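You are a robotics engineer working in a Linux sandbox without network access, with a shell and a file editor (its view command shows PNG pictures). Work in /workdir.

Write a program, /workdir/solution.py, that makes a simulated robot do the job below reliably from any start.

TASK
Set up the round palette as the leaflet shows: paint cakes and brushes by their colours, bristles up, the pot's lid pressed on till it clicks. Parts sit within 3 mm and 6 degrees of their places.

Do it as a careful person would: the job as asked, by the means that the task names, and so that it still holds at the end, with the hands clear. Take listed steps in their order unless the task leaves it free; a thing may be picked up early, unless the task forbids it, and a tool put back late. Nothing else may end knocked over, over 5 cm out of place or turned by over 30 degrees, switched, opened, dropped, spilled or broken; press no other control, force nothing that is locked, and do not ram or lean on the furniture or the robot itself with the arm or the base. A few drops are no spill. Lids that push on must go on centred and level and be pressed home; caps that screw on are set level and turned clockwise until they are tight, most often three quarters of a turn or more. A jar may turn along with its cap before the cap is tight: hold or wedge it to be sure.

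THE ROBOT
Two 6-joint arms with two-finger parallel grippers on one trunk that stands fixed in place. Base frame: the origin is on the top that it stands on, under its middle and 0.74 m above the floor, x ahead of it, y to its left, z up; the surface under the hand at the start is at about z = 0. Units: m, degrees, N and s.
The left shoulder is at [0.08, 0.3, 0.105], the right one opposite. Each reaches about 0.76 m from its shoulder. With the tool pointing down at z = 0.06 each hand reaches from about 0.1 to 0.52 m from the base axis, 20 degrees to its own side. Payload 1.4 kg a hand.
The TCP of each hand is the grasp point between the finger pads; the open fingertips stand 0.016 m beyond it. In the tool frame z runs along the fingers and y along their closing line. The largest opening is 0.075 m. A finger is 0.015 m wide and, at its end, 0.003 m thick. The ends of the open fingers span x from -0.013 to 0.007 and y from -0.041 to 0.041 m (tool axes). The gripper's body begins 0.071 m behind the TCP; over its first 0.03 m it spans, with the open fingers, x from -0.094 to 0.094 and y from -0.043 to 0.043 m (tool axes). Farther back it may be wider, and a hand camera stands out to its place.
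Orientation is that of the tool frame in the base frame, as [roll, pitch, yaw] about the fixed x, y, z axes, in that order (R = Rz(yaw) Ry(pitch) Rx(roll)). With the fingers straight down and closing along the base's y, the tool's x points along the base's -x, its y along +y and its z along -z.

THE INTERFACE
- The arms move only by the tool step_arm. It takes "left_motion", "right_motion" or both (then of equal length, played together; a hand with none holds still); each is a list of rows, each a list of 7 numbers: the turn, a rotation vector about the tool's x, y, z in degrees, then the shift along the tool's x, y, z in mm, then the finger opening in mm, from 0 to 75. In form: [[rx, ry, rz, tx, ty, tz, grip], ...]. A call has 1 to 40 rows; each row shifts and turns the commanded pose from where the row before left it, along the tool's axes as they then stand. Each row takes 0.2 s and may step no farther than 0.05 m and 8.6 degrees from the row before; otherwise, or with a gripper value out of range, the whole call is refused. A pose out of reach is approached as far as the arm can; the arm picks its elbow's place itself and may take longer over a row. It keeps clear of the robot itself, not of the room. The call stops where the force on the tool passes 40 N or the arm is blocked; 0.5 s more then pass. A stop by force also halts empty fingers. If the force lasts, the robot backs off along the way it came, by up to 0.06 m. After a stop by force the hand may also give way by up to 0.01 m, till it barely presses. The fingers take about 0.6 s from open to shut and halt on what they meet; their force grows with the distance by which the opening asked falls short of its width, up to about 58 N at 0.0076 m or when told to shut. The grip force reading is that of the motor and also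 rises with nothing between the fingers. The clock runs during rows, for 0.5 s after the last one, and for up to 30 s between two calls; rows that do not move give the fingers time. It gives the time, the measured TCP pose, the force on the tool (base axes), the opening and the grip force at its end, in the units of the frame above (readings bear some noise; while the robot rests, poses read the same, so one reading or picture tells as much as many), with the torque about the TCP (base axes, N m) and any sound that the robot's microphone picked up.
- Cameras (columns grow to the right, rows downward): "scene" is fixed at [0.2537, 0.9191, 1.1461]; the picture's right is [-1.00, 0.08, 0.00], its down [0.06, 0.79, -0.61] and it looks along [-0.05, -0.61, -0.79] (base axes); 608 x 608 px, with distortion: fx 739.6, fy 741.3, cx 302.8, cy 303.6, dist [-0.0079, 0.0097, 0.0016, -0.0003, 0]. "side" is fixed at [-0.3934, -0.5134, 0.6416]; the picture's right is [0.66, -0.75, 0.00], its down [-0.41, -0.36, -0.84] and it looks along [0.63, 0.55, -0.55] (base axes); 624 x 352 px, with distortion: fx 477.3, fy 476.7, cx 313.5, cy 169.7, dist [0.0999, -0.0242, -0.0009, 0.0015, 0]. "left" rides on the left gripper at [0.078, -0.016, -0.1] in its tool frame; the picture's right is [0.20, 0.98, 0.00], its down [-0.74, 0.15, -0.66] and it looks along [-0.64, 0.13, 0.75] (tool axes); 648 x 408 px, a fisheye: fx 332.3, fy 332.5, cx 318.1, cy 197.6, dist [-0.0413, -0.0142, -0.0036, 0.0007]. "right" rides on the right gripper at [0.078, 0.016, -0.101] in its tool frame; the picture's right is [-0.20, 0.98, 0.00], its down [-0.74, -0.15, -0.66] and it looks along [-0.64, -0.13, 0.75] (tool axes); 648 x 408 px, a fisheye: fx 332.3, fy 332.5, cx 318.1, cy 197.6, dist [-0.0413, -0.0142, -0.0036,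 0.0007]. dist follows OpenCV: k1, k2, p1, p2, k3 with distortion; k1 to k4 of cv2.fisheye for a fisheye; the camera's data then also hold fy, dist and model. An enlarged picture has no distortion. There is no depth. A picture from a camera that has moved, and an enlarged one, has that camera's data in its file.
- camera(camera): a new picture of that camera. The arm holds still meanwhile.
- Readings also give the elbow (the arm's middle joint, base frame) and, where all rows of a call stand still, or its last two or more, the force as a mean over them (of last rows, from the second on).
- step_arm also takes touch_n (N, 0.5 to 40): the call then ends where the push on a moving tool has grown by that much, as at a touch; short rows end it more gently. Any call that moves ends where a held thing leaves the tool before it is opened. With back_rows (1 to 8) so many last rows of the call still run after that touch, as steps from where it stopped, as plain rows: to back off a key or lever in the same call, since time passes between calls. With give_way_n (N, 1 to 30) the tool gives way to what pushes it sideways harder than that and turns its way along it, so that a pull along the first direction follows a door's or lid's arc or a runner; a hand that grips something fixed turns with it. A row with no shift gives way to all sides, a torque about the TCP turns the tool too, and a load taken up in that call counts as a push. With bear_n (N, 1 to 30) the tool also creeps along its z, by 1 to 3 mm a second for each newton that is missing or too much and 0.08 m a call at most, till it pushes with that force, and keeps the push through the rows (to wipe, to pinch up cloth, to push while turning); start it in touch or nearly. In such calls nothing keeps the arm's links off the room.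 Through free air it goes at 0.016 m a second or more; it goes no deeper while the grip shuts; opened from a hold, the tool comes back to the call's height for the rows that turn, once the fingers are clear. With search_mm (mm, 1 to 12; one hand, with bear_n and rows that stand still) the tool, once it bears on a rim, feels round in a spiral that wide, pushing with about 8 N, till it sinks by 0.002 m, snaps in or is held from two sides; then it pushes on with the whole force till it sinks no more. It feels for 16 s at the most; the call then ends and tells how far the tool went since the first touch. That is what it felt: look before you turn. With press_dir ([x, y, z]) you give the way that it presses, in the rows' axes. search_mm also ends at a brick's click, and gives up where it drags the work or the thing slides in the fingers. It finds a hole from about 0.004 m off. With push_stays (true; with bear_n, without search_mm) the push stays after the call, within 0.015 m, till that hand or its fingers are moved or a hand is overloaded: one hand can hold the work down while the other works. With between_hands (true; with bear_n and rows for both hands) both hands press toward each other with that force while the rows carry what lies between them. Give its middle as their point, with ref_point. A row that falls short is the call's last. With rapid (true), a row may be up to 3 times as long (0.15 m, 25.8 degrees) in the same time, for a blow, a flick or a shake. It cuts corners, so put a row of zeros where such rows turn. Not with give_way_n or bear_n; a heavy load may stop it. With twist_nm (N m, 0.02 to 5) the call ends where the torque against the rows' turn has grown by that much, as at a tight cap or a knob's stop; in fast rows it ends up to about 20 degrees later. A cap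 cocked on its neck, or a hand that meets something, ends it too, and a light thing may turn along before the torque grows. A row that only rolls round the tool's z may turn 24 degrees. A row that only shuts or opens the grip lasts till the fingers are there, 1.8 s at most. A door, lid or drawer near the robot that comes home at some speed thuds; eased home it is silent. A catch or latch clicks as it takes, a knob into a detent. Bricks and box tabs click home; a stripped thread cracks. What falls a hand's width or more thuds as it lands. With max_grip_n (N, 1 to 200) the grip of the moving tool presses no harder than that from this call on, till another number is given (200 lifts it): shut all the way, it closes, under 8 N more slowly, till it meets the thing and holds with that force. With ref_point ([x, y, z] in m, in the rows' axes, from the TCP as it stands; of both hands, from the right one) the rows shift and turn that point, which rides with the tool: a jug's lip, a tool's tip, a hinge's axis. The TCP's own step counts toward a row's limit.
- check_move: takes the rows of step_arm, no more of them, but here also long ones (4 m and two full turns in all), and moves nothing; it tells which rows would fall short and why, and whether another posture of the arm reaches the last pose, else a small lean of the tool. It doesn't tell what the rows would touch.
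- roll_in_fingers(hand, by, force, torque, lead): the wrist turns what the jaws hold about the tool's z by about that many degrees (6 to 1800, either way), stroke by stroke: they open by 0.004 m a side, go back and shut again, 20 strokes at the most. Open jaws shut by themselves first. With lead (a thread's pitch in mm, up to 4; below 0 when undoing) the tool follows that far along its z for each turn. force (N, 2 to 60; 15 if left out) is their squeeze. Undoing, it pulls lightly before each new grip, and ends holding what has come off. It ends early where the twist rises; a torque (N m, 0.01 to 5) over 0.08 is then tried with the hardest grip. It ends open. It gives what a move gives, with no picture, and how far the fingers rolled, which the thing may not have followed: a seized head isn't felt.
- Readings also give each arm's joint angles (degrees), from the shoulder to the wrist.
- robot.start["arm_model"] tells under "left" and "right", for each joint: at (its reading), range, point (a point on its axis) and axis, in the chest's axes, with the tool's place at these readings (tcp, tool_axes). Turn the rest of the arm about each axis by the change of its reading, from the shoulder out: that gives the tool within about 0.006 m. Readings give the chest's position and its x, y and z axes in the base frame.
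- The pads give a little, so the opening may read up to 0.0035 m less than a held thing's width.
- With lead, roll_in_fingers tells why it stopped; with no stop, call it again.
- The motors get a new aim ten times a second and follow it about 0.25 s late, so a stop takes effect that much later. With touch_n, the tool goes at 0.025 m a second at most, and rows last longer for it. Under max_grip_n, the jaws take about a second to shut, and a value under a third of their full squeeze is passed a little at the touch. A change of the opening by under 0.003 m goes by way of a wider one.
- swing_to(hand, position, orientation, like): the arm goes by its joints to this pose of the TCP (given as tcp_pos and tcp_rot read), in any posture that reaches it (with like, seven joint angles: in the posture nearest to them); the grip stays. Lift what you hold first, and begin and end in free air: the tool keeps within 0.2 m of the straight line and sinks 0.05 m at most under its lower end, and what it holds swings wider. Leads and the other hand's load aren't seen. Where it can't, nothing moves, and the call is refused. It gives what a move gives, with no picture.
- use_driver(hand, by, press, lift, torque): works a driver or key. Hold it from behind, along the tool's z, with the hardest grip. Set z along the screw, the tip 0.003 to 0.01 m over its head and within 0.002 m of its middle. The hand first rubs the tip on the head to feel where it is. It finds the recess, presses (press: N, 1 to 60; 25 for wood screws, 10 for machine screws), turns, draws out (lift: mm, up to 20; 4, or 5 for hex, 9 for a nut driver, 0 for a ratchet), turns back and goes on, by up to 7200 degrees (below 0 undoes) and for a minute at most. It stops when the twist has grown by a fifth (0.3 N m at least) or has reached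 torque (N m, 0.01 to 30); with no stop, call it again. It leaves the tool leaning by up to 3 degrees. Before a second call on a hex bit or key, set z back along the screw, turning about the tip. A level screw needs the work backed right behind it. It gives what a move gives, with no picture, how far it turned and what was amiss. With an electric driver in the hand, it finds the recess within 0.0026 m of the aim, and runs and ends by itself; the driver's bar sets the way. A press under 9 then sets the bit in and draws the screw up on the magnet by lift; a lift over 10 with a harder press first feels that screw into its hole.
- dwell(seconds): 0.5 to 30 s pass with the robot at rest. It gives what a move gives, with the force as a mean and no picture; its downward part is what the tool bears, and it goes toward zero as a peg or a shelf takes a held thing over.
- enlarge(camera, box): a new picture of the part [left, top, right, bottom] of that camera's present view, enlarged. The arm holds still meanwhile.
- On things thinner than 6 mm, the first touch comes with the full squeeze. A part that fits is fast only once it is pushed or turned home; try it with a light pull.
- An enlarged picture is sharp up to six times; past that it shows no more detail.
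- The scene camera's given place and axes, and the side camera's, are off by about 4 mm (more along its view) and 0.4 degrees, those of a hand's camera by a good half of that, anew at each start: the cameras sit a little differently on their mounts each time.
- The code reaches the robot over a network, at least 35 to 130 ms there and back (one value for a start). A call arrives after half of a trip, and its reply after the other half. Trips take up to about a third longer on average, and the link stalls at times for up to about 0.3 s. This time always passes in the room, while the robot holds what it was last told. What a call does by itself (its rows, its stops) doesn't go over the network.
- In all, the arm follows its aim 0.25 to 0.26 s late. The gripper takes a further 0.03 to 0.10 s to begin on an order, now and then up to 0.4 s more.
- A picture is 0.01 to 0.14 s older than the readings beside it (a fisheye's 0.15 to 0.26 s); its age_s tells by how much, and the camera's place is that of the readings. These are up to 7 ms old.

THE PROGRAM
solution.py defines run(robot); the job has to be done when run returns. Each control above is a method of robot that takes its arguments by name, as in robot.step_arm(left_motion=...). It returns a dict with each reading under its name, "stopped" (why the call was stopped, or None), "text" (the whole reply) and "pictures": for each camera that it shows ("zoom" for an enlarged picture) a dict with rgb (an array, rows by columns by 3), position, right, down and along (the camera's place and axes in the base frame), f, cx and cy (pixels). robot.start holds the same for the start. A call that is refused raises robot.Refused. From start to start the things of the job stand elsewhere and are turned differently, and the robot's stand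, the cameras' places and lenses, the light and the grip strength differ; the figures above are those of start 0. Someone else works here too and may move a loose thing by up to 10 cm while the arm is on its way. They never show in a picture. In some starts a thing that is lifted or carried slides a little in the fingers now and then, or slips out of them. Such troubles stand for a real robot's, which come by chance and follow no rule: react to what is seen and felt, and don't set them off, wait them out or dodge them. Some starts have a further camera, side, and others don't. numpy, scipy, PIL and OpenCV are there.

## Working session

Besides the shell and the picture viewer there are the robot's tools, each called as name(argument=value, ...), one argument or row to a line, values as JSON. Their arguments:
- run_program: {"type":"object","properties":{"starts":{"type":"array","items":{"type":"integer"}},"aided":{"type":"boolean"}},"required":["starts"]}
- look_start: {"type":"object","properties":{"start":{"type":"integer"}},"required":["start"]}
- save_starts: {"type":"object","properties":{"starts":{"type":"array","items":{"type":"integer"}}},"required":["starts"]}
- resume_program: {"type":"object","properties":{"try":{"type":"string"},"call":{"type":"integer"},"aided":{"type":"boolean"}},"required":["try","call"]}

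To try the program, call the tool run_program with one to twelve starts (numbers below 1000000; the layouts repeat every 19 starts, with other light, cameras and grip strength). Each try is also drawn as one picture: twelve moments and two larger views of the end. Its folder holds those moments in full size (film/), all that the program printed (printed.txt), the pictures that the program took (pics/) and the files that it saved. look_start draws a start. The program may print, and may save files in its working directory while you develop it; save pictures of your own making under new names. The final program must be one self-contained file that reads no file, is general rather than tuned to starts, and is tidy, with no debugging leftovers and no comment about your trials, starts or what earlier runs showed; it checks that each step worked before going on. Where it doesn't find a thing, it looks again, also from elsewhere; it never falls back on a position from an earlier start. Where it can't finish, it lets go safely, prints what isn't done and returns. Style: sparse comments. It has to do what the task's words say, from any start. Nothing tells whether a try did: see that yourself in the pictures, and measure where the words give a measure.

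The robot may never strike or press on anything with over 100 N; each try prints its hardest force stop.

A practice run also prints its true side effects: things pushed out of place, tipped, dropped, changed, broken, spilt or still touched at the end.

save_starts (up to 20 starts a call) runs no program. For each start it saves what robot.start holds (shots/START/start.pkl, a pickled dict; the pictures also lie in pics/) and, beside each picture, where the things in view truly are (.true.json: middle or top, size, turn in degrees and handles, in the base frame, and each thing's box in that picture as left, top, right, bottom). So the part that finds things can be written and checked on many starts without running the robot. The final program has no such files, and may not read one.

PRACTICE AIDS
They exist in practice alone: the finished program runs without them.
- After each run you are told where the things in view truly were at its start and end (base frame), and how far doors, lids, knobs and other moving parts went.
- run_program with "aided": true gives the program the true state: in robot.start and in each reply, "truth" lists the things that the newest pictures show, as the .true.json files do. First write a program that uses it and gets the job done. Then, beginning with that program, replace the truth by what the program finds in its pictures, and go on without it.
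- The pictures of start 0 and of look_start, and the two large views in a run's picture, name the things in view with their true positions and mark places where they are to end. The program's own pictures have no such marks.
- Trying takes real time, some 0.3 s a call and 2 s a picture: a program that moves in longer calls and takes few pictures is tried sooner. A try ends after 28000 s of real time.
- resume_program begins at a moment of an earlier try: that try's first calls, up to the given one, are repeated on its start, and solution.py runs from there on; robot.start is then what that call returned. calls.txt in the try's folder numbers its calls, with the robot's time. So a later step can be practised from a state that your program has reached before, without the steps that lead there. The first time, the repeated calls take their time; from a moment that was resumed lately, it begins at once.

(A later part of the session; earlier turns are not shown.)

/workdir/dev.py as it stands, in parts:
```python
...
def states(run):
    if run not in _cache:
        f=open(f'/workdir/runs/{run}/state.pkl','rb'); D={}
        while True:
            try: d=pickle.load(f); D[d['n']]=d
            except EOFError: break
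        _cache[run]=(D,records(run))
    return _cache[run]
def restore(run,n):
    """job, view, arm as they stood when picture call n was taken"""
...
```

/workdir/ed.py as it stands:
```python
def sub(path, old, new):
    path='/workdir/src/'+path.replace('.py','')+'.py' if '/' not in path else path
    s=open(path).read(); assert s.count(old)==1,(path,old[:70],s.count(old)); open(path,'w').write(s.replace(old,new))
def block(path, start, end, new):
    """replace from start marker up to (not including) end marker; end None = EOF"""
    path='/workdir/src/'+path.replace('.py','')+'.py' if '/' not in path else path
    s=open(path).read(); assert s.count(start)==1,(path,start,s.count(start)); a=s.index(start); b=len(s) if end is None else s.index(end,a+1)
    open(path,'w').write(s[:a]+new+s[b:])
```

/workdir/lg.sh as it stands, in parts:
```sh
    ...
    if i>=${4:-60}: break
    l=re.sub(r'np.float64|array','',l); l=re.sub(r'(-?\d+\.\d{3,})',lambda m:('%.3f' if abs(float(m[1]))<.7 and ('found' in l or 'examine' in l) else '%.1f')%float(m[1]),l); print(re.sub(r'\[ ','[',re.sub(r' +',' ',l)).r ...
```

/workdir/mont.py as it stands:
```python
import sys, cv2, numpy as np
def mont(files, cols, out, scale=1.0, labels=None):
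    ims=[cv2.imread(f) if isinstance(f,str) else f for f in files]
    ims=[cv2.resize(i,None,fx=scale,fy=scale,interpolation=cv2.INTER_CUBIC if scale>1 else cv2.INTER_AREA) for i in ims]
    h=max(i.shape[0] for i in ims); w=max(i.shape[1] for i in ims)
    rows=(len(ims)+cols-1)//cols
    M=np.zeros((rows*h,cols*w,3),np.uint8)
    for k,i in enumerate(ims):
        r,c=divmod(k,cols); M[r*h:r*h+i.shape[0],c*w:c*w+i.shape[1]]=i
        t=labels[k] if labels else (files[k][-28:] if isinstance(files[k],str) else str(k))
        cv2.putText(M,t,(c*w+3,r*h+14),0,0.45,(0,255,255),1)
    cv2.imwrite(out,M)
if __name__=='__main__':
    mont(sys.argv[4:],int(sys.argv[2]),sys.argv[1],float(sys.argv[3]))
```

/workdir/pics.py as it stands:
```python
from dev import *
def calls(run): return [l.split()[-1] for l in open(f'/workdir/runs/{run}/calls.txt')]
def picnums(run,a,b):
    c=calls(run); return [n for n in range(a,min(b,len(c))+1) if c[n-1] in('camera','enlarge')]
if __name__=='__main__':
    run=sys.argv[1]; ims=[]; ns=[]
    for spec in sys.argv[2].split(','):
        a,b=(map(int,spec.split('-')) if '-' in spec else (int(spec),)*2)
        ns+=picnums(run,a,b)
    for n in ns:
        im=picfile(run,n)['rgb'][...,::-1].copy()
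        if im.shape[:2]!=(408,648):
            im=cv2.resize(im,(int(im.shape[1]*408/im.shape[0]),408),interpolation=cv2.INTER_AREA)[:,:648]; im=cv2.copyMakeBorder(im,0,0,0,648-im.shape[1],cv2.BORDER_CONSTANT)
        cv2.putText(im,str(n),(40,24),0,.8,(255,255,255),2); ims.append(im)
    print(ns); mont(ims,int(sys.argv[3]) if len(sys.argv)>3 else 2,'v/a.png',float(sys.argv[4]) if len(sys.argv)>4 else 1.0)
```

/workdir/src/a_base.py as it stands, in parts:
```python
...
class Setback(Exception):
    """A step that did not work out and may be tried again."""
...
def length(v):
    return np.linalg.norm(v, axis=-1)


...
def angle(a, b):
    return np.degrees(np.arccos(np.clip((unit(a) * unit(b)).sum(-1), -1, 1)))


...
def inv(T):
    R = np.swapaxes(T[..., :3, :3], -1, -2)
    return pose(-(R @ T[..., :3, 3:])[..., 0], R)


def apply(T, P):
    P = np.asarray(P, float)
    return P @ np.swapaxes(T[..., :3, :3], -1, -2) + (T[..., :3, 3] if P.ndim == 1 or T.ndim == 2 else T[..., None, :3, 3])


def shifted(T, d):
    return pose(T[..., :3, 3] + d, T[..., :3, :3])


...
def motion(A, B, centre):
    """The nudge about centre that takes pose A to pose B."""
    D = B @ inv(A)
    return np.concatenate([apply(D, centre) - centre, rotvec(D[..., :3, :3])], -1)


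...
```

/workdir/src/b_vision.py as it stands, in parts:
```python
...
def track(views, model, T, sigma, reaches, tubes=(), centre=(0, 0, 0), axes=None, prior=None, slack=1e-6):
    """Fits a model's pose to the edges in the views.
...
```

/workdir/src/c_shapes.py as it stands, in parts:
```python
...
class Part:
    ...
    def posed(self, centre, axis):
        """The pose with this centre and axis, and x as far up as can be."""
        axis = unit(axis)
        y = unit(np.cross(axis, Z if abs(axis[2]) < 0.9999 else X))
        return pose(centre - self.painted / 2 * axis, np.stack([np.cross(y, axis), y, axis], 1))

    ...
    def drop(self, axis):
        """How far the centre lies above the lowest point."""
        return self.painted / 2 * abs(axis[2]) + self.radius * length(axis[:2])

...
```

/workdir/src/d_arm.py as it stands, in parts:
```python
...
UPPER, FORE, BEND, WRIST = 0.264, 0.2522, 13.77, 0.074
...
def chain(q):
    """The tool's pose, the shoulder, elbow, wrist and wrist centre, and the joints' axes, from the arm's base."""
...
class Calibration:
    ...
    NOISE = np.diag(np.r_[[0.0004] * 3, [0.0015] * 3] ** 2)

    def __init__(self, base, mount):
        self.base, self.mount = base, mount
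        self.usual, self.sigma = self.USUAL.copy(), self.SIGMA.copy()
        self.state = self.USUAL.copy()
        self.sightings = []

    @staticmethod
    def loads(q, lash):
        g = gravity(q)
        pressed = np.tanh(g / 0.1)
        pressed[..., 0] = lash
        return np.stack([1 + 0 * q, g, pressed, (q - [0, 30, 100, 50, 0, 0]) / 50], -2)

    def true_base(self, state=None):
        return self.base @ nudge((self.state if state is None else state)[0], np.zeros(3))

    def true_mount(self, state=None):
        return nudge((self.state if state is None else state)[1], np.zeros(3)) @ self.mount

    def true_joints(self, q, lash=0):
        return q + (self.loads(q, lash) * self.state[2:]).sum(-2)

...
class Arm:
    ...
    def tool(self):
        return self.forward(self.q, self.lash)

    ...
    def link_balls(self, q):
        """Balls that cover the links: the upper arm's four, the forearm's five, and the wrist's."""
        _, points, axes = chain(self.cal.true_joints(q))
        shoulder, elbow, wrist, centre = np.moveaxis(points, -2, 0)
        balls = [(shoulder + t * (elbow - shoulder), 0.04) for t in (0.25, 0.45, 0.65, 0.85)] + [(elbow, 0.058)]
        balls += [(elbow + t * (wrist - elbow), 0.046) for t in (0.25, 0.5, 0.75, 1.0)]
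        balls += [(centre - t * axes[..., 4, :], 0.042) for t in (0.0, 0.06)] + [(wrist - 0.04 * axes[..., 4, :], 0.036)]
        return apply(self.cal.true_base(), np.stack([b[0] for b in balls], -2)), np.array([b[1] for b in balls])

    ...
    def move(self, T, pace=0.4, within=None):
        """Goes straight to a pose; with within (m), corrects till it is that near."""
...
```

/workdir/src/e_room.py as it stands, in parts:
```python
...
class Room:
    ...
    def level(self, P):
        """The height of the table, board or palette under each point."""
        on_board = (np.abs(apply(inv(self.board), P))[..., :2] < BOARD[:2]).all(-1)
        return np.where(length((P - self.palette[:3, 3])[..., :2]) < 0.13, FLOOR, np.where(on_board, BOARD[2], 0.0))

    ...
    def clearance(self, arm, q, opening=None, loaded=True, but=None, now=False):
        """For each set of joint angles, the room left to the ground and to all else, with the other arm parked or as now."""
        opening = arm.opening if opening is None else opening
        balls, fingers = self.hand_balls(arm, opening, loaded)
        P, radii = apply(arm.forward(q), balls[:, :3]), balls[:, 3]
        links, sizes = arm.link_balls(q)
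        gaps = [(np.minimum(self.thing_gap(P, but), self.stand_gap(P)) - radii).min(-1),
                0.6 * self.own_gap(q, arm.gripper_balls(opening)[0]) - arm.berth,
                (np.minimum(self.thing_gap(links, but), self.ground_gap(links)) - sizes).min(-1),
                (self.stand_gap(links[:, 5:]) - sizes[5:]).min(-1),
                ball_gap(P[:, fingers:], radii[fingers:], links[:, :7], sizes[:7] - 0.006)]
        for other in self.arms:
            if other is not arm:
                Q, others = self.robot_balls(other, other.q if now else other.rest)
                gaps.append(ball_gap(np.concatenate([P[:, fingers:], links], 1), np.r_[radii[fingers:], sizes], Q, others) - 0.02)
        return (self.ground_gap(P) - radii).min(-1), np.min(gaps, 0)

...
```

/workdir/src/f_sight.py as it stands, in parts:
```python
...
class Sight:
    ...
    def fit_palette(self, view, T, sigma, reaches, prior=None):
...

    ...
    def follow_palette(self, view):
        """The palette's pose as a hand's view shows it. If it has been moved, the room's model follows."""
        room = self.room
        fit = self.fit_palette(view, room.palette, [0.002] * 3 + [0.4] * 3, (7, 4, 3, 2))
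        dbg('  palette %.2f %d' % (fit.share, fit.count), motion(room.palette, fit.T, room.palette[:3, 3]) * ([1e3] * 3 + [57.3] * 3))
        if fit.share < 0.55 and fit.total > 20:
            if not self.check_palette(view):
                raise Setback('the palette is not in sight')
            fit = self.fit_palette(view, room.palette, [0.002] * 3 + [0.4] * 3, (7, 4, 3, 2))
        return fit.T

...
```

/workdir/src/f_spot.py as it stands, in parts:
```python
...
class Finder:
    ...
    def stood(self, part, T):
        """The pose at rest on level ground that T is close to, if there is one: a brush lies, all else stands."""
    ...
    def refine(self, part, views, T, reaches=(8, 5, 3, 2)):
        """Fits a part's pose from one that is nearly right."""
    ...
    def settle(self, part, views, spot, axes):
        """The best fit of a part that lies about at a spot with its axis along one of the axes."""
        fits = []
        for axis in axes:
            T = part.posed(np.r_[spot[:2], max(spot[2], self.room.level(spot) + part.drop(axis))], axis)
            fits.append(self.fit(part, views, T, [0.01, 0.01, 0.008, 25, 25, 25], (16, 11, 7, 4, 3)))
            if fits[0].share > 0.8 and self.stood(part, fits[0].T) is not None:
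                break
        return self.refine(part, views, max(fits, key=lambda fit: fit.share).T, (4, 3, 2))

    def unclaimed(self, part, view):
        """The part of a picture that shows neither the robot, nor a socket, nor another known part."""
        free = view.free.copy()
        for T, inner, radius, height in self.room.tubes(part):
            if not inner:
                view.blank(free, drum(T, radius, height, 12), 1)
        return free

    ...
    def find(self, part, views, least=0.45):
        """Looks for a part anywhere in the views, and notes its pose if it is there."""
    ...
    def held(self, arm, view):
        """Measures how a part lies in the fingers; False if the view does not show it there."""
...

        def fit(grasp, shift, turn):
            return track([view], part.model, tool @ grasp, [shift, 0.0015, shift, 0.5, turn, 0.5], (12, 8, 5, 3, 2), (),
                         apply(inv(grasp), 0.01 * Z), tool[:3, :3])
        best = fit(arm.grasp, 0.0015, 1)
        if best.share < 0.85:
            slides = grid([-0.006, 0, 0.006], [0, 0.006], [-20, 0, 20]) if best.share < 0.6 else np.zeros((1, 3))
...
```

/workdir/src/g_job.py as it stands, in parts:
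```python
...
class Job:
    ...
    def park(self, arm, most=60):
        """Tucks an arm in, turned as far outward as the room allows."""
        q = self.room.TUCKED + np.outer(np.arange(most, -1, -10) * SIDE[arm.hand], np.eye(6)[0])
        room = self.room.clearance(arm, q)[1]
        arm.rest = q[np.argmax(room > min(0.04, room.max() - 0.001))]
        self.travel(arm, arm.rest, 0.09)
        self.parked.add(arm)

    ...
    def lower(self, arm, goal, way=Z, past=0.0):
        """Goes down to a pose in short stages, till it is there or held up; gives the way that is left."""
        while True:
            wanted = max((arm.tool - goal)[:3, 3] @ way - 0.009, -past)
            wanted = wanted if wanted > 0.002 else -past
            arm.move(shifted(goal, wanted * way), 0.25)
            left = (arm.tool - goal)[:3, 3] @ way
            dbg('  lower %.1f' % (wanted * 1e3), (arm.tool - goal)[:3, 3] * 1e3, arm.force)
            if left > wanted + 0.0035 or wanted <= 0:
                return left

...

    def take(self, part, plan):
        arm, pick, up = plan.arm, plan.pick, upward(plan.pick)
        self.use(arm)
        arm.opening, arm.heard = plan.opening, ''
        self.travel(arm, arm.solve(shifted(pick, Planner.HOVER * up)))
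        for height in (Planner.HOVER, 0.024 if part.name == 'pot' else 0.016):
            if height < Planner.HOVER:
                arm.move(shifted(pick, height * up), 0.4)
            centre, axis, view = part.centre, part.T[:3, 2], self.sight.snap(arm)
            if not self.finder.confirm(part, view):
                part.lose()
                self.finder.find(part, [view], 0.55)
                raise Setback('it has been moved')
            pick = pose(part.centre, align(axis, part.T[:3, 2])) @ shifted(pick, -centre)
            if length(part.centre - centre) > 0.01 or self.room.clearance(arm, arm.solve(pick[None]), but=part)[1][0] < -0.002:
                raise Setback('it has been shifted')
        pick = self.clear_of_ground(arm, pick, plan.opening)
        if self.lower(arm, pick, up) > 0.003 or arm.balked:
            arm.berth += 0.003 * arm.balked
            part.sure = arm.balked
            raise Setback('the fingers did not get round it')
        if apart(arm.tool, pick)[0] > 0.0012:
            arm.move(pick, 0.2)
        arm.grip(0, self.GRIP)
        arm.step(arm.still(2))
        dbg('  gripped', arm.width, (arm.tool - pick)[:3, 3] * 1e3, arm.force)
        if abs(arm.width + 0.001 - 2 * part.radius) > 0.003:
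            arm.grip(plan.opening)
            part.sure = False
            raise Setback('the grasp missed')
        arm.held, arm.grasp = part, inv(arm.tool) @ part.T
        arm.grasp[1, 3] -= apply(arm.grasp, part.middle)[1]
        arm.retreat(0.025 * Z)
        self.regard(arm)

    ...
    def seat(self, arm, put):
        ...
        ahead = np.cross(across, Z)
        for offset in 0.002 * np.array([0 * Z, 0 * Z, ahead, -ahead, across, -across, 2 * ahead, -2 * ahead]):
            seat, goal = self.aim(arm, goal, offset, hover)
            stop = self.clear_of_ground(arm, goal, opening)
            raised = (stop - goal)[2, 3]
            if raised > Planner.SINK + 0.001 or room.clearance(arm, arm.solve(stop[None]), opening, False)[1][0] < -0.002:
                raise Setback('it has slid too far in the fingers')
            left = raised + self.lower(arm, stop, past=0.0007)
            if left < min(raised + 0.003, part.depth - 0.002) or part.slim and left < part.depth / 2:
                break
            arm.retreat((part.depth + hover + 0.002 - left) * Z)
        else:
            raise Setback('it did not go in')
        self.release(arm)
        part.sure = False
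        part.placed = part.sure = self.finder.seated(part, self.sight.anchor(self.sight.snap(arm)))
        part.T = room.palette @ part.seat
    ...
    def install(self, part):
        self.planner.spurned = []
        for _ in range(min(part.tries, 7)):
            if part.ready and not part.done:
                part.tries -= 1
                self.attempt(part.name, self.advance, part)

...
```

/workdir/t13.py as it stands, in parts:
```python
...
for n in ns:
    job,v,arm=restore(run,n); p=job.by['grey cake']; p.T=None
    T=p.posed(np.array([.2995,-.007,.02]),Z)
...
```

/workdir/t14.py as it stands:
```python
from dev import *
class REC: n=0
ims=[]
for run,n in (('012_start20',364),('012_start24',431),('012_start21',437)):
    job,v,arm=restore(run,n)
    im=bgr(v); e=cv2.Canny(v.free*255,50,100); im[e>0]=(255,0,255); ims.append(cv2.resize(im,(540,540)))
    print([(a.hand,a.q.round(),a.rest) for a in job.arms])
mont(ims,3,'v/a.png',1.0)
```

View /workdir/v/a.png

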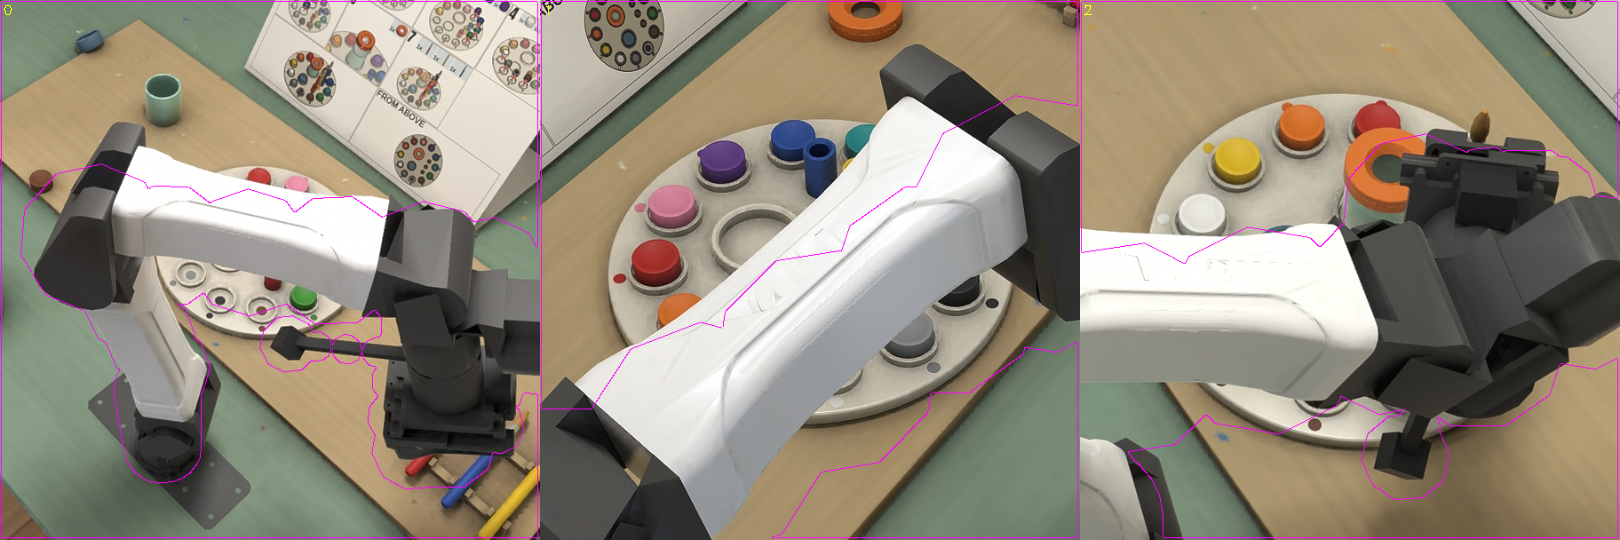

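```bash
cd /workdir && cat > e2.py <<'EOF'
from ed import *
block('d_arm','''        """Balls that cover the links''','''        balls += [(centre - t * axes''','''        """Balls that cover the links: the upper arm's five, the cranked forearm's five, and the wrist's."""
        _, points, axes = chain(self.cal.true_joints(q))
        shoulder, elbow, wrist, centre = np.moveaxis(points, -2, 0)
        c, s = np.cos(np.radians(BEND)), np.sin(np.radians(BEND))
        crank = wrist - c * (c * (wrist - elbow) + s * np.cross(axes[..., 2, :], wrist - elbow))
        balls = [(shoulder + t * (elbow - shoulder), 0.04) for t in (0.25, 0.45, 0.65, 0.85)] + [(elbow, 0.052)]
        balls += [(crank + t * (wrist - crank), 0.046) for t in (0.08, 0.31, 0.54, 0.77, 1.0)]
''')
sub('e_room','links[:, :7], sizes[:7] - 0.006','links[:, :8], sizes[:8] - 0.006')
sub('f_sight','''        room = self.room
        fit = self.fit_palette(view, room.palette, [0.002] * 3 + [0.4] * 3, (7, 4, 3, 2))
''','''        room = self.room
        reaches = (20, 12, 7, 4, 3, 2) if view.f[0] / length(view.eye - room.palette[:3, 3]) > 3500 else (7, 4, 3, 2)
        fit = self.fit_palette(view, room.palette, [0.002] * 3 + [0.4] * 3, reaches)
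''')
sub('f_sight','''            fit = self.fit_palette(view, room.palette, [0.002] * 3 + [0.4] * 3, (7, 4, 3, 2))
        return fit.T''','''            fit = self.fit_palette(view, room.palette, [0.002] * 3 + [0.4] * 3, reaches)
        return fit.T''')
block('f_spot','''        fits = []
        for axis in axes:''','''    def unclaimed(''','''        def start(axis):
            return part.posed(np.r_[spot[:2], max(spot[2], self.room.level(spot) + part.drop(axis))], axis)
        reaches = (16, 11, 7, 4, 3)
        fits = [] if part.slim else [self.fit(part, views, start(Z), [0.01, 0.01, 0.0005, 0.01, 0.01, 1], reaches)]
        for axis in axes:
            if not (fits and fits[0].share > 0.75 and self.stood(part, fits[0].T) is not None):
                fits.append(self.fit(part, views, start(axis), [0.01, 0.01, 0.008, 25, 25, 25], reaches))
        best = max(fits, key=lambda fit: fit.share)
        return self.refine(part, views, best.T, (4, 3, 2))

''')
EOF
python3 e2.py; python3 t14.py; cat > t15.py <<'EOF'
from dev import *
class REC: n=0
for n in (358,378,364):
    job,v,arm=restore('012_start20',n); job.finder.find(job.by['grey cake'],[v],.6)
dbg=lambda *a:None
# bore radius test
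R={}
for run in sorted(r for r in os.listdir('runs') if r.startswith('012')):
    D,L=states(run)
    for n,d in D.items():
        a=[a for a in d['arms'] if a['held'] in('dish','pot')]
        if a and d['kind'] in('left','right'):
            job,v,arm=restore(run,n); p=arm.held; b0=p.bore; row=[]
            for db in(-.0003,0,.0003,.0006):
                p.bore=b0+db
                f=track([v],p.model,arm.tool@arm.grasp,[.0015,.0015,.0015,.5,1,.5],(12,8,5,3,2),(),apply(inv(arm.grasp),.01*Z),arm.tool[:3,:3]); row.append(f.share)
            p.bore=b0
            f=track([v],p.model,arm.tool@arm.grasp,[.0015,.0015,.0015,.5,1,.5],(5,3,2),(),apply(inv(arm.grasp),.01*Z),arm.tool[:3,:3]); row.append(f.share)
            R.setdefault(p.name,[]).append(row)
for k,v in R.items(): print(k,len(v)); print(np.percentile(v,[0,10,50],axis=0))
EOF
python3 t15.py
```

```text
[('right', array([-60., -15., 105.,  70.,  -0.,   0.]), array([-60., -15., 105.,  70.,   0.,   0.])), ('left', array([ 60., -15., 105.,  70.,   0.,   0.]), array([ 60., -15., 105.,  70.,   0.,   0.]))]
[('right', array([80., 48., 50., 79., 21., 82.]), array([-60., -15., 105.,  70.,   0.,   0.])), ('left', array([ 60., -16., 105.,  70.,  -0.,  -0.]), array([ 60., -15., 105.,  70.,   0.,   0.]))]
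[('right', array([-16., -27., 143.,  20., -57., -43.]), array([-60., -15., 105.,  70.,   0.,   0.])), ('left', array([ 60., -15., 105.,  70.,  -0.,  -0.]), array([ 60., -15., 105.,  70.,   0.,   0.]))]
found grey cake (array([ 0.3  , -0.007,  0.02 ]), 'tilt 0') ['0.90'] 1
found grey cake (array([ 0.299, -0.008,  0.02 ]), 'tilt 0') ['0.77', '0.24', '0.44'] 1
unfound grey cake False [] 1
dish 93
[[0.289 0.322 0.344 0.416 0.401]
 [0.408 0.46  0.501 0.5   0.589]
 [0.652 0.678 0.643 0.639 0.701]]
pot 61
[[0.198 0.197 0.32  0.306 0.263]
 [0.586 0.65  0.635 0.606 0.664]
 [0.678 0.708 0.685 0.655 0.732]]
```

View /workdir/v/a.png

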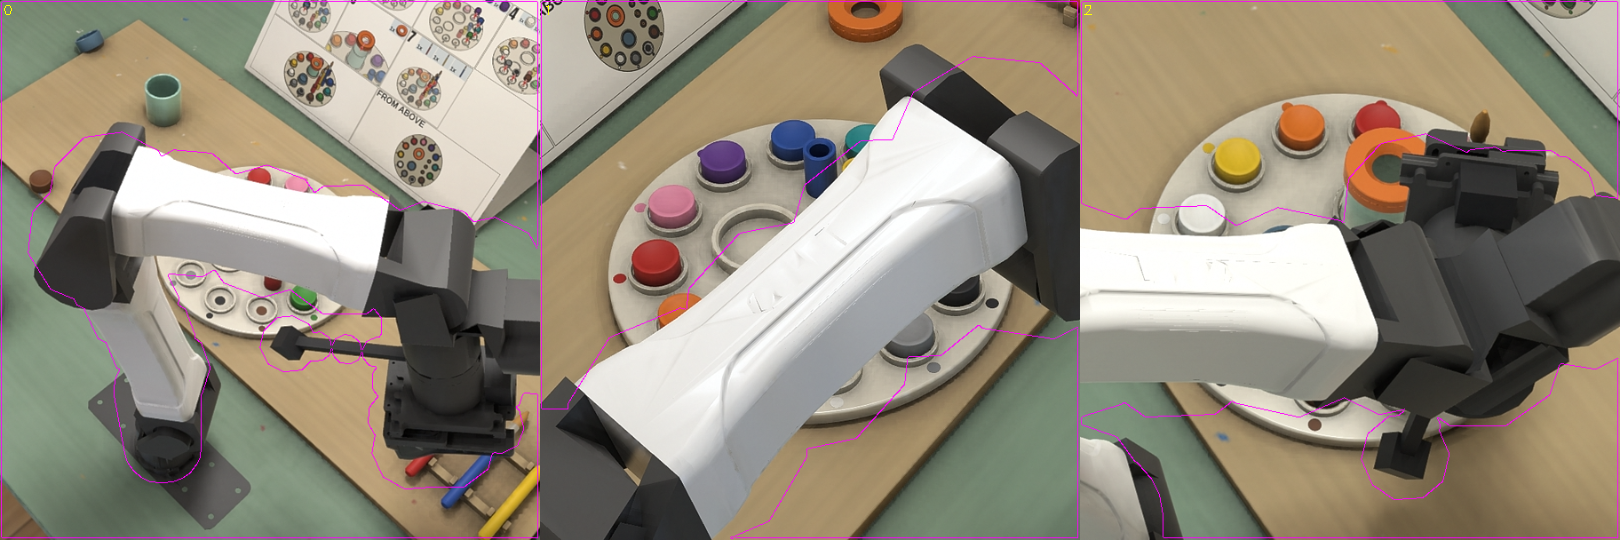

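```bash
cd /workdir && cat > e3.py <<'EOF'
from ed import *
sub('f_spot','''        def fit(grasp, shift, turn):
            return track([view], part.model, tool @ grasp, [shift, 0.0015, shift, 0.5, turn, 0.5], (12, 8, 5, 3, 2), (),
                         apply(inv(grasp), 0.01 * Z), tool[:3, :3])
        best = fit(arm.grasp, 0.0015, 1)
''','''        def fit(grasp, shift, turn, reaches=(12, 8, 5, 3, 2)):
            return track([view], part.model, tool @ grasp, [shift, 0.0015, shift, 0.5, turn, 0.5], reaches, (),
                         apply(inv(grasp), 0.01 * Z), tool[:3, :3])
        best = max(fit(arm.grasp, 0.0015, 1), fit(arm.grasp, 0.0015, 1, (5, 3, 2)), key=lambda entry: entry.share)
''')
EOF
python3 e3.py
cat > ctx.sh <<'EOF'
#!/bin/bash
# ctx.sh RUN REGEX before after
grep -m${5:-1} -B${3:-10} -A${4:-4} -E "$2" runs/$1/dev.log | python3 -c "
import sys,re
for l in sys.stdin:
    l=re.sub(r'np.float64|array','',l); l=re.sub(r'(-?\d+\.\d{3,})',lambda m:('%.3f' if abs(float(m[1]))<.7 and ('found' in l or 'examine' in l or 'orient' in l or 'gripped' in l) else '%.1f')%float(m[1]),l); print(re.sub(r'\[ ','[',re.sub(r' +',' ',l)).rstrip()[:150])"
EOF
chmod +x ctx.sh; ./ctx.sh 012_start26 "SETBACK orange" 4 5; echo; ./ctx.sh 012_start26 "SETBACK blue" 6 5; echo; ./ctx.sh 012_start28 "SETBACK orange" 6 4; echo;  ./ctx.sh 012_start30 "SETBACK white" 3 4; echo; ./ctx.sh 012_start30 "SETBACK dish" 75 4 | grep -v "palette\|lower [3-9]" | head -50
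```

```text
 lower -0.7 [-0.1 0.3 -0.5] [0.4 -0.4 0.1]
 palette 0.91 227 [0.7 -0.3 1.2 -0.1 -0.1 0.1]
 seated red cake 0.90 37 [0.6 -0.4 -0.1] tilt 0.8 colour 0.5 call 123
 examine orange cake 0.88 colour 0.2 [0.163 -0.305 0.015] 39.5
SETBACK orange cake there is no way to grasp it call 127
 examine orange cake 0.94 colour 0.5 [0.164 -0.305 0.013] 35.2
===== orange cake call 131 cost 198 ('right', False, 0.0, ([-4., 14., 130., 72., 1., -1.]), ([-105., -1., 136., 46., -27., 83.]))
 confirm orange cake 0.93 colour 0.4 [-1.1 -0.3 0.4] 0.4
 confirm orange cake 0.93 colour 0.4 [0.2 0.6 0.3] 0.5
 lower 6.3 [-0.6 -0.7 6.0 ] [-0.5 0.3 0.3]

 palette 0.97 270 [-0.1 -0.2 -0.2 0.0 0.0 0.0]
===== blue brush call 483 cost 118 ('right', True, 0.0, ([-69., 17., 123., 70., -32., 108.]), ([5., -12., 146., -1., -56., -40.]))
 confirm blue brush 0.89 colour 0.8 [-0.0 1.4 -0.1] 0.0
 confirm blue brush 0.90 colour 0.9 [0.4 0.4 -0.0 ] 0.0
 lower 7.4 [-1.0 -4.5 5.6] [0.2 -1.4 -0.2]
 lower -0.0 [1.0 -3.1 3.1] [-3.6 -6.4 6.7]
SETBACK blue brush the fingers did not get round it call 489
 examine blue brush 0.65 colour 0.9 [0.266 -0.449 0.028] 90.0
===== blue brush call 494 cost 142 ('right', False, 0.0, ([-42., -13., 136., 38., -14., -41.]), ([57., 51., 52., 53., -9., -22.]))
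 confirm blue brush 0.76 colour 0.3 [-1.0 -0.4 0.1] 0.3
 confirm blue brush 0.72 colour 0.3 [-0.3 -0.3 0.1] 0.2
 lower 7.4 [-0.7 -0.2 6.3] [1.1 0.6 1.6]

 off [-0.7 0.8 10.4] call 116
 lower -0.7 [0.5 0.4 -0.9] [-0.7 -0.3 2.8]
 palette 0.96 132 [0.1 -0.4 0.4 -0.1 0.0 -0.2]
 seated red cake 0.86 33 [0.1 -0.4 -0.1] tilt 0.4 colour 0.3 call 120
 examine orange cake 0.92 colour 0.1 [0.157 -0.177 0.013] 31.0
===== orange cake call 125 cost 43 ('left', True, 0.0, ([-83., 44., 63., 66., -25., -98.]), ([-31., 8., 114., 58., -7., 91.]))
SETBACK orange cake no clear way call 126
===== orange cake call 126 cost 53 ('right', False, 0.0, ([47., -26., 146., 53., 8., 48.]), ([75., 2., 128., 53., 16., -84.]))
 confirm orange cake 0.77 colour 0.4 [0.6 -0.7 -0.0] 0.4
 confirm orange cake 0.69 colour 0.3 [0.5 -0.4 0.3] 0.3
 lower 6.2 [0.7 -0.1 6.0] [1.5 -1.1 1.3]

 palette 0.94 273 [-0.1 -0.1 -0.3 0.0 -0.1 -0.0]
 examine white cake 0.31 colour 1.2 [0.359 -0.073 0.032] 78.0
unfound white cake (([0.360, -0.072, 0.035]), 'tilt 85') ['0.35', '0.12', '0.29', '0.07'] 2
SETBACK white cake it is not where it was call 341
unfound white cake False [] 1
unfound white cake (([0.229, -0.092, 0.032]), 'tilt 45') ['0.32', '0.49', '0.33', '0.41', '0.56'] 1
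unfound white cake (([0.228, -0.093, 0.032 ]), 'tilt 168') ['0.34', '0.50', '0.60', '0.34'] 1
unfound white cake (([0.362, -0.204, 0.038]), 'tilt 13') ['0.35', '0.44', '0.36', '0.46', '0.37'] 1

 held 0.67 [0.4 0.2 -0.4 -0.0 -0.1 0.0] 0.0
 off [-3.2 2.7 18.8] call 458
 held 0.72 [0.6 -0.5 -0.3 -0.1 0.1 0.0] 0.0
 off [2.3 -0.0 13.0] call 460
 held 0.70 [-0.2 -0.2 -0.2 0.1 -0.1 -0.0] 0.0
 off [0.7 0.1 8.4] call 462
 lower -0.7 [-0.1 -0.8 1.7] [0.1 -0.5 -0.2]
 held 0.71 [-0.2 0.1 -0.0 0.1 0.1 -0.0] 0.0
 off [-0.8 -1.3 10.6 ] call 465
 held 0.70 [0.1 0.1 -0.1 0.0 -0.0 -0.0] 0.0
 off [-0.3 -0.1 9.3] call 467
 lower -0.7 [-0.8 2.1 0.3] [1.1 -2.2 3. ]
 held 0.72 [0.1 -0.1 0.1 0.1 0.0 -0.0] 0.0
 off [-2.0 1.7 11.8] call 470
 held 0.71 [0.3 -0.2 -0.1 0.0 -0.0 -0.0] 0.0
 off [-0.4 0.1 10.4] call 472
 lower -0.7 [-0.7 1.7 0.8] [0. -2.4 2.8]
 held 0.70 [-0.1 0.1 0.0 0.0 0.0 -0.0] 0.0
 off [2.9 -2.4 11.7] call 475
 held 0.68 [0.2 -0.0 -0.2 0.0 -0.0 -0.0] 0.0
 off [1.4 1.31 6.9] call 477
 held 0.71 [-0.4 0.2 0.1 0.1 0.0 -0.0] 0.0
 off [-1.2 -0.0 9.5] call 479
 held 0.71 [0.2 -0.3 0.1 -0.0 -0.0 0.0] 0.0
 off [-0.5 -1.5 12.0] call 481
 lower -0.7 [-0.0 0.1 0.5] [0. 0.2 1. ]
 held 0.70 [0.1 0.3 -0.1 0.0 0.0 -0.0] 0.0
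 off [-2.9 -0.9 11.0] call 484
 held 0.70 [0.2 -0.4 -0.2 -0.0 -0.0 -0.0] 0.0
 off [0.3 0.8 10.1] call 486
 lower -0.7 [-0.1 -0.1 0.8] [-0.3 -2.1 3. ]
 held 0.69 [-0.4 0.2 -0.3 0.0 0.0 -0.0] 0.0
 off [2.3 2.7 9.3] call 489
 held 0.70 [0.1 -0.0 0.1 0.0 0.0 -0.0] 0.0
 off [2.2 1.3 12.2 ] call 491
 held 0.70 [-0.2 -0.2 0.1 -0.0 -0.1 0.0] 0.0
 off [-0.1 -0.4 9.5] call 493
 lower -0.7 [-0.1 0.7 0.4] [-0.8 1.8 1.7]
 held 0.70 [-0.2 0.0 0.1 0.0 0.1 -0.0] 0.0
 off [-4.2 0.6 11.1] call 496
 held 0.70 [0.4 -0.1 0.1 0.0 -0.0 -0.0] 0.0
 off [-1.6 -0.8 9.8] call 498
 held 0.70 [0.1 0.2 -0.0 -0.0 -0.0 0.0 ] 0.0
 off [0.7 -1.0 9.8] call 500
 lower -0.7 [0.4 -0.9 3.8] [1.5 -1.7 4.9]
 held 0.69 [-0.4 -0.1 0.1 -0.0 -0.3 0.0] 0.0
 off [6.4 -4.1 7.7] call 503
 held 0.62 [0.2 -0.5 -0.1 0.0 -0.1 -0.0] 0.0
 off [-0.5 2.4 7.7] call 505
 held 0.67 [-0.2 0.4 0.0 0.0 -0.1 -0.0] 0.0
```

```bash
cd /workdir && ./ctx.sh 012_start30 "===== dish" 2 16; ./ctx.sh 012_start30 "SETBACK dish" 2 30 | grep -v palette; python3 pics.py 012_start30 339-341,450-462 3 0.8
```

```text
 seated black cake 0.90 32 [-0.1 -0.4 0.0] tilt 0.6 colour 0.9 call 445
 seated brown cake 0.89 31 [-0.5 0.3 -0.1] tilt 0.3 colour 0.2 call 445
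===== dish call 445 cost 37 ('left', True, 0.1, ([-19., 25., 95., 34., 6., 9.]), ([-68., 46., 58., 52., -9., -27.]))
 confirm dish 0.81 colour 1.0 [0.8 1.6 -0.6] 0.0
 confirm dish 0.81 colour 1.0 [0.3 -0.8 -0.2] 0.2
 lower 6.0 [0.2 0.3 6.9] [-0.6 0.2 1.5]
 lower -0.0 [0.8 0.2 0.1] [0.8 0.1 0.5]
 gripped 0.041 [0.219 -0.295 -0.665] [-1. -0.1 -0.5]
 held 0.66 [-0.3 1.0 -3.3 -0.1 -1.7 0.0] 0.0
 check palette 0.94 222 [0.1 -0.1 -0.1 ]
 held 0.67 [0.4 0.2 -0.4 -0.0 -0.1 0.0] 0.0
 palette 0.90 118 [2.3 0.7 1.0 -0.0 -0.0 0.2]
 off [-3.2 2.7 18.8] call 458
 held 0.72 [0.6 -0.5 -0.3 -0.1 0.1 0.0] 0.0
 palette 0.92 120 [0.3 0.0 0.1 0.1 0.0 0.0]
 off [2.3 -0.0 13.0] call 460
 held 0.70 [-0.2 -0.2 -0.2 0.1 -0.1 -0.0] 0.0
 palette 0.92 114 [0.2 -0.3 0.6 0.1 0.1 0.0]
 off [0.7 0.1 8.4] call 462
 off [0.2 0.5 10.1] call 507
 lower -0.7 [0.6 -1.2 1.5] [0.1 2.2 0.1]
SETBACK dish it did not go in call 509
 held 0.70 [0.3 -0.1 0.3 -0.1 0.0 0.0] 0.0
 lower 11.4 [0.4 -0.4 10.9] [-0.9 0.6 -0.4]
 lower -0.0 [0.3 0.2 1.9] [-0.2 1.8 2.1]
found dish (([0.225, 0.020, 0.021]), 'tilt 0') ['0.75', '0.75'] 1
===== dish call 518 cost 3 ('right', True, 0.1, ([55., 20., 100., 57., -1., 84.]), ([30., 6., 116., 57., -0., -1.]))
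 confirm dish 0.79 colour 1.1 [0.5 0.3 -0.2] 0.1
 confirm dish 0.73 colour 0.9 [-0.7 0.3 -0.3] 0.0
 lower 7.1 [-0.0 -0.6 6.8] [-0.8 0.5 0.7]
 lower -0.0 [0.2 0.6 -0.5] [-0.1 0.1 0.9]
 gripped 0.041 [0.330 0.452 -1.0] [-0.2 -0.3 -0.3]
 held 0.68 [-0.3 0.5 -0.3 0.1 -0.4 -0.0] 0.0
 held 0.44 [0.8 0.3 -3.5 0.1 -1.3 -0.0] 0.0
 off [-1.2 0.3 23.9] call 532
 held 0.78 [-0.8 0.0 3.3 0.0 1.6 0.0 ] 0.0
 off [1.2 0.8 7.89 ] call 534
 held 0.46 [0.9 0.4 -3.3 0.0 -1.2 -0.0] 0.0
 off [-1.7 -0.8 12.0] call 536
 held 0.79 [-1.0 -0.69 3.6 0.0 1.2 -0.0] 0.0
 off [2.0 0.4 6.8] call 538
 lower -0.7 [-0.2 -0.3 -0.7] [0.8 0.4 -0.2]
 seated dish 0.86 67 [-0.4 -0.4 -0.4] tilt 0.3 colour 1.5 call 542
===== pot call 542 cost 25 ('right', True, 0.1, ([55., 43., 59., 74., 5., -106.]), ([35., 7., 109., 62., 6., -97.]))
 confirm pot 0.76 colour 3.0 [-1.3 0.2 -0.2] 0.0
 confirm pot 0.71 colour 2.7 [0.5 -0.2 0.0] 0.0
[339, 341, 455, 456, 458, 460, 462]
```

View /workdir/v/a.png

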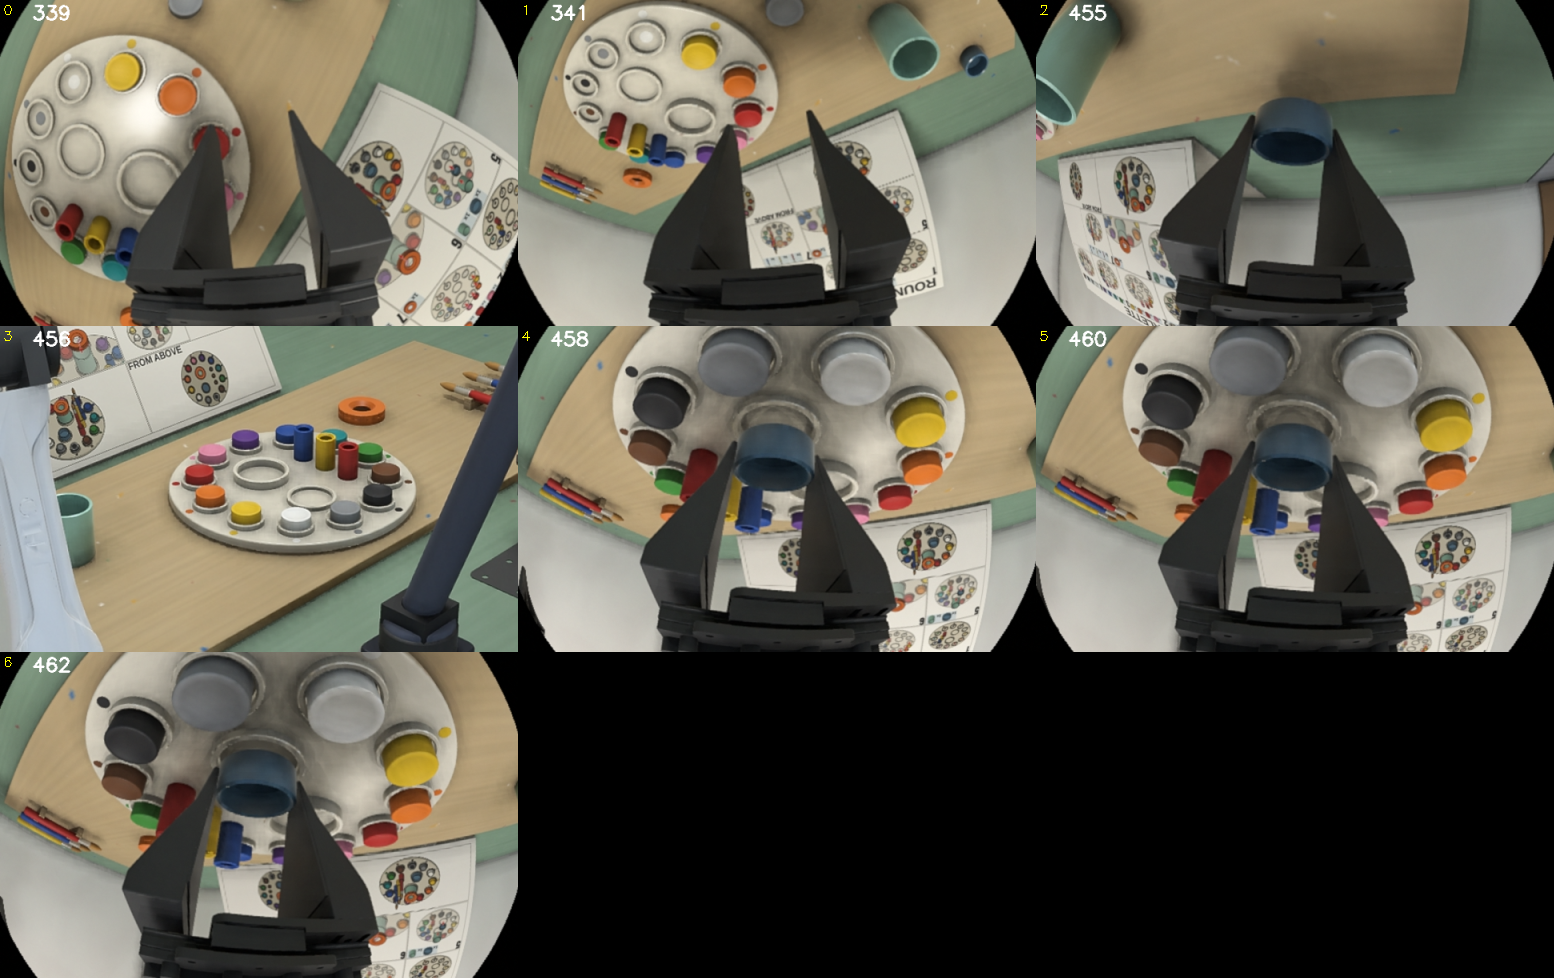

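```bash
cd /workdir && cat > e4.py <<'EOF'
from ed import *
sub('f_spot','''        best = max(fit(arm.grasp, 0.0015, 1), fit(arm.grasp, 0.0015, 1, (5, 3, 2)), key=lambda entry: entry.share)
''','''        best, other = fit(arm.grasp, 0.0015, 1, (5, 3, 2)), fit(arm.grasp, 0.0015, 1)
        best = other if other.share > best.share + 0.08 else best
''')
sub('g_job','''if left < min(raised + 0.003, part.depth - 0.002) or part.slim and left < part.depth / 2:''','''if left < (raised + part.depth) / 2 and (part.slim or left < raised + 0.003):''')
sub('g_job','''                arm.move(shifted(pick, height * up), 0.4)
''','''                arm.move(shifted(pick, height * up), 0.4)
            self.heed_balk(arm)
''')
sub('g_job','''        if self.lower(arm, pick, up) > 0.003 or arm.balked:
            arm.berth += 0.003 * arm.balked
            part.sure = arm.balked
            raise''','''        left = self.lower(arm, pick, up)
        self.heed_balk(arm)
        if left > 0.003:
            part.sure = False
            raise''')
sub('g_job','''    def take(self, part, plan):
''','''    @staticmethod
    def heed_balk(arm):
        if arm.balked:
            arm.berth += 0.002
            raise Setback("the hand would meet the arm's base")

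    def take(self, part, plan):
''')
sub('g_job','''            part.sure = False
            if part.tries % 2 == 0:
''','''            part.sure = False
            for arm in self.arms:
                arm.berth = max(arm.berth - 0.002, -0.006)
            if part.tries % 2 == 0:
''')
sub('g_job','''        self.planner.spurned = []
        for _''','''        self.planner.spurned = []
        for arm in self.arms:
            arm.berth = 0.0
        for _''')
sub('g_job',"if left > wanted + 0.0035 or wanted <= 0:","if left > wanted + 0.0035 or wanted <= 0 or arm.balked:")
EOF
python3 e4.py; cat > t15.py <<'EOF'
from dev import *
class REC: n=0
log=[]
dbg=lambda *a:log.append(a)
for run in sorted(r for r in os.listdir('runs') if r.startswith('012')):
    D,L=states(run); s=''; prev=None; g=None
    for n,d in sorted(D.items()):
        a=[a for a in d['arms'] if a['held'] in('dish','pot')]
        if d['kind'] not in('left','right'): continue
        if not a: prev=None; continue
        job,v,arm=restore(run,n); p=arm.held
        if prev!=p.name: g0=g=arm.grasp; s+=' | '+p.name
        prev=p.name; arm.grasp=g; job.finder.held(arm,v); g=arm.grasp
        if s.count(' ')<40: s+=' %s:%.0f'%(log[-1][0][-3:],length(motion(g0,g,.01*Z)[:3])*1e3)
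    print(run[-2:],s)
EOF
python3 t15.py
```

```text
  held 0.71 [-0.781  0.946 -0.468  0.031 -0.234 -0.004] 0.041Traceback (most recent call last):
  File "/workdir/t15.py", line 14, in <module>
    if s.count(' ')<40: s+=' %s:%.0f'%(log[-1][0][-3:],length(motion(g0,g,.01*Z)[:3])*1e3)
                                       ~~~^^^^
IndexError: list index out of range
```

```bash
cd /workdir && sed -i 's/^dbg=lambda \*a:log.append(a)/import dev; dev.dbg=lambda *a:log.append(a)/' t15.py && python3 t15.py
```

```text
19  | dish .71:1 .72:1 .78:1 .81:1 .81:1 .84:1 .82:1 .83:1 | pot .77:1 .69:4 .72:4 .69:5 .74:5 .72:5
20  | dish .77:0 .66:1 .65:2 .62:1 .60:1 | pot .62:1 .65:4 .67:4
21  | dish .76:0 .79:1 .73:1 .69:2 | pot .85:1 .90:1 .89:1
22  | dish .68:1 .78:1 .83:1 .82:1 .82:1 .83:1 .84:1 .84:1 .86:1 .84:1 | pot .78:1 .93:1 .94:1 .94:1
23  | dish .83:1 .83:0 .85:0 .81:1 .80:1 .79:1 .79:0 .87:0 .83:1 .84:1 .86:1 | pot .81:0 .87:2 .77:2 .81:2 .80:2 .81:2 .79:2 .81:2 .78:2 .80:2 .81:2 .79:2
24  | dish .71:1 .70:2 .74:1 | dish .72:1 .85:1 .85:1 .85:1 | pot .80:1 .77:0 .73:2
25  | dish .69:1 .84:4 .84:5 .82:5 | pot .77:1 .85:1 .83:1 .84:1 .84:1
26  | dish .87:0 .83:2 .88:2 .87:2 | pot .78:1 .82:1 .84:1 .82:1
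27  | dish .68:1 .74:1 .67:0 .65:2 | pot .78:1 .81:2 .85:2 .85:2 .75:2 .81:2 .86:2
28  | dish .78:6 .77:6 .83:6 .86:6 | pot .77:1 .87:1 .89:1 .87:1 .89:1
29  | dish .80:0 .92:0 .89:0 | pot .69:1 .86:0 .88:1
30  | dish .73:2 .68:2 .69:4 .69:4 .70:4 .70:4 .71:4 .70:4 .70:4 .68:5 .71:4 .71:4 .70:4 .70:5 .69:5 .70:5 .71:5 .70:4 .70:4 .69:5 .68:4 .62:4 .67:4 .70:4 | dish .69:1 .68:1 .79:1 .81:1 .79:1 | pot .83:1 .84:1 .81:1 .77:1 .80:1
```

```bash
cd /workdir && python3 - <<'EOF'
import re,glob,collections
for f in sorted(glob.glob('runs/012*/dev.log')):
    cur=None; s=''
    for l in open(f):
        if l.startswith('====='):
            cur=l.split()[1]+(' b' if 'brush' in l else ''); c=0; L=[]
        m=re.match(r'  lower -0.7 \[(.*?)\] \[(.*?)\]',l)
        if m: L.append('%.1f/%.0f'%(float(m[1].split()[2]),float(m[2].split()[2])))
        if (l.startswith('  seated') or l.startswith('SETBACK')) and cur:
            if len(L)>1: s+=' | %s %s'%(cur,' '.join(L))
            cur=None
    print(f[14:16],s)
EOF
```

```text
19  | dish 1.4/0 2.0/3 1.9/0 | pot 3.1/7 2.7/8
20  | blue 1.2/2 -0.2/-1
21 
22  | dish 2.2/5 1.6/8 1.0/-0
23  | dish 1.2/3 0.5/2 -0.5/-0 | pot 3.4/7 3.5/6 3.4/5 3.0/7
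24 
25 
26 
27  | pot 3.4/7 0.7/-0
28  | pot 3.2/9 2.6/7
29 
30  | dish 1.7/-0 0.3/3 0.8/3 0.5/1 0.8/3 0.4/2 3.8/5 1.5/0 | pot 3.2/10 2.9/10
```

```bash
cd /workdir && cat > t16.py <<'EOF'
from dev import *
import dev
class REC: n=0
dev.dbg=lambda *a:None
for run in sorted(r for r in os.listdir('runs') if r.startswith('012')):
    D,L=states(run); prev=None; s=''
    for n,d in sorted(D.items()):
        a=[a for a in d['arms'] if a['held'] in('pot',)]
        if d['kind'] not in('left','right') or not a: continue
        job,v,arm=restore(run,n); p=arm.held
        t=[t for t in v.truth if t['name'].endswith('pot')]
        if prev is None: g0=g=arm.grasp
        prev=1; arm.grasp=g; job.finder.held(arm,v); g=arm.grasp
        if t and s.count('|')<3:
            c=np.array(t[0]['centre']); s+=' | z %.1f %.1f t %.0f %.0f %d'%((apply(arm.tool@g0,p.middle)-c)[2]*1e3,(apply(arm.tool@g,p.middle)-c)[2]*1e3,angle((arm.tool@g0)[:3,2],Z),angle((arm.tool@g)[:3,2],Z),t[0]['tilt'])
    print(run[-2:],s)
EOF
python3 t16.py
```

```text
19  | z -0.3 0.4 t 0 0 0 | z -0.5 3.2 t 1 0 1 | z -0.9 3.1 t 0 0 1
20  | z -1.4 -0.5 t 0 1 0 | z 5.9 3.0 t 2 1 0 | z 6.0 2.8 t 3 0 1
21  | z -1.0 -1.6 t 0 0 0 | z -0.0 -0.5 t 1 1 1 | z 0.1 -0.3 t 1 1 1
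22  | z -1.0 -0.3 t 0 0 0 | z -1.0 -0.1 t 0 0 0 | z -1.0 -0.0 t 0 0 1
23  | z 0.5 0.3 t 0 0 0 | z 0.5 0.4 t 0 0 0 | z 0.4 0.2 t 1 1 1
24  | z 0.7 0.8 t 0 1 0 | z -0.2 -0.1 t 2 2 2 | z 0.2 1.7 t 2 0 2
25  | z -0.3 0.3 t 0 0 0 | z -0.6 0.1 t 1 1 2 | z -0.6 -0.2 t 2 2 2
26  | z -0.6 -0.2 t 0 0 0 | z -0.9 -0.6 t 0 0 0 | z -0.4 -0.2 t 1 1 1
27  | z -3.3 -2.9 t 0 0 0 | z -0.8 -0.3 t 1 0 0 | z -1.0 -0.6 t 1 0 1
28  | z -0.1 0.3 t 0 0 0 | z -0.3 0.0 t 1 1 1 | z -0.4 -0.1 t 1 1 1
29  | z 0.6 0.9 t 0 0 0 | z -0.4 -0.4 t 1 1 1 | z 0.2 0.6 t 2 1 2
30  | z -0.1 0.0 t 0 0 0 | z -0.2 -0.3 t 1 1 1 | z -0.8 -0.6 t 1 1 1
```

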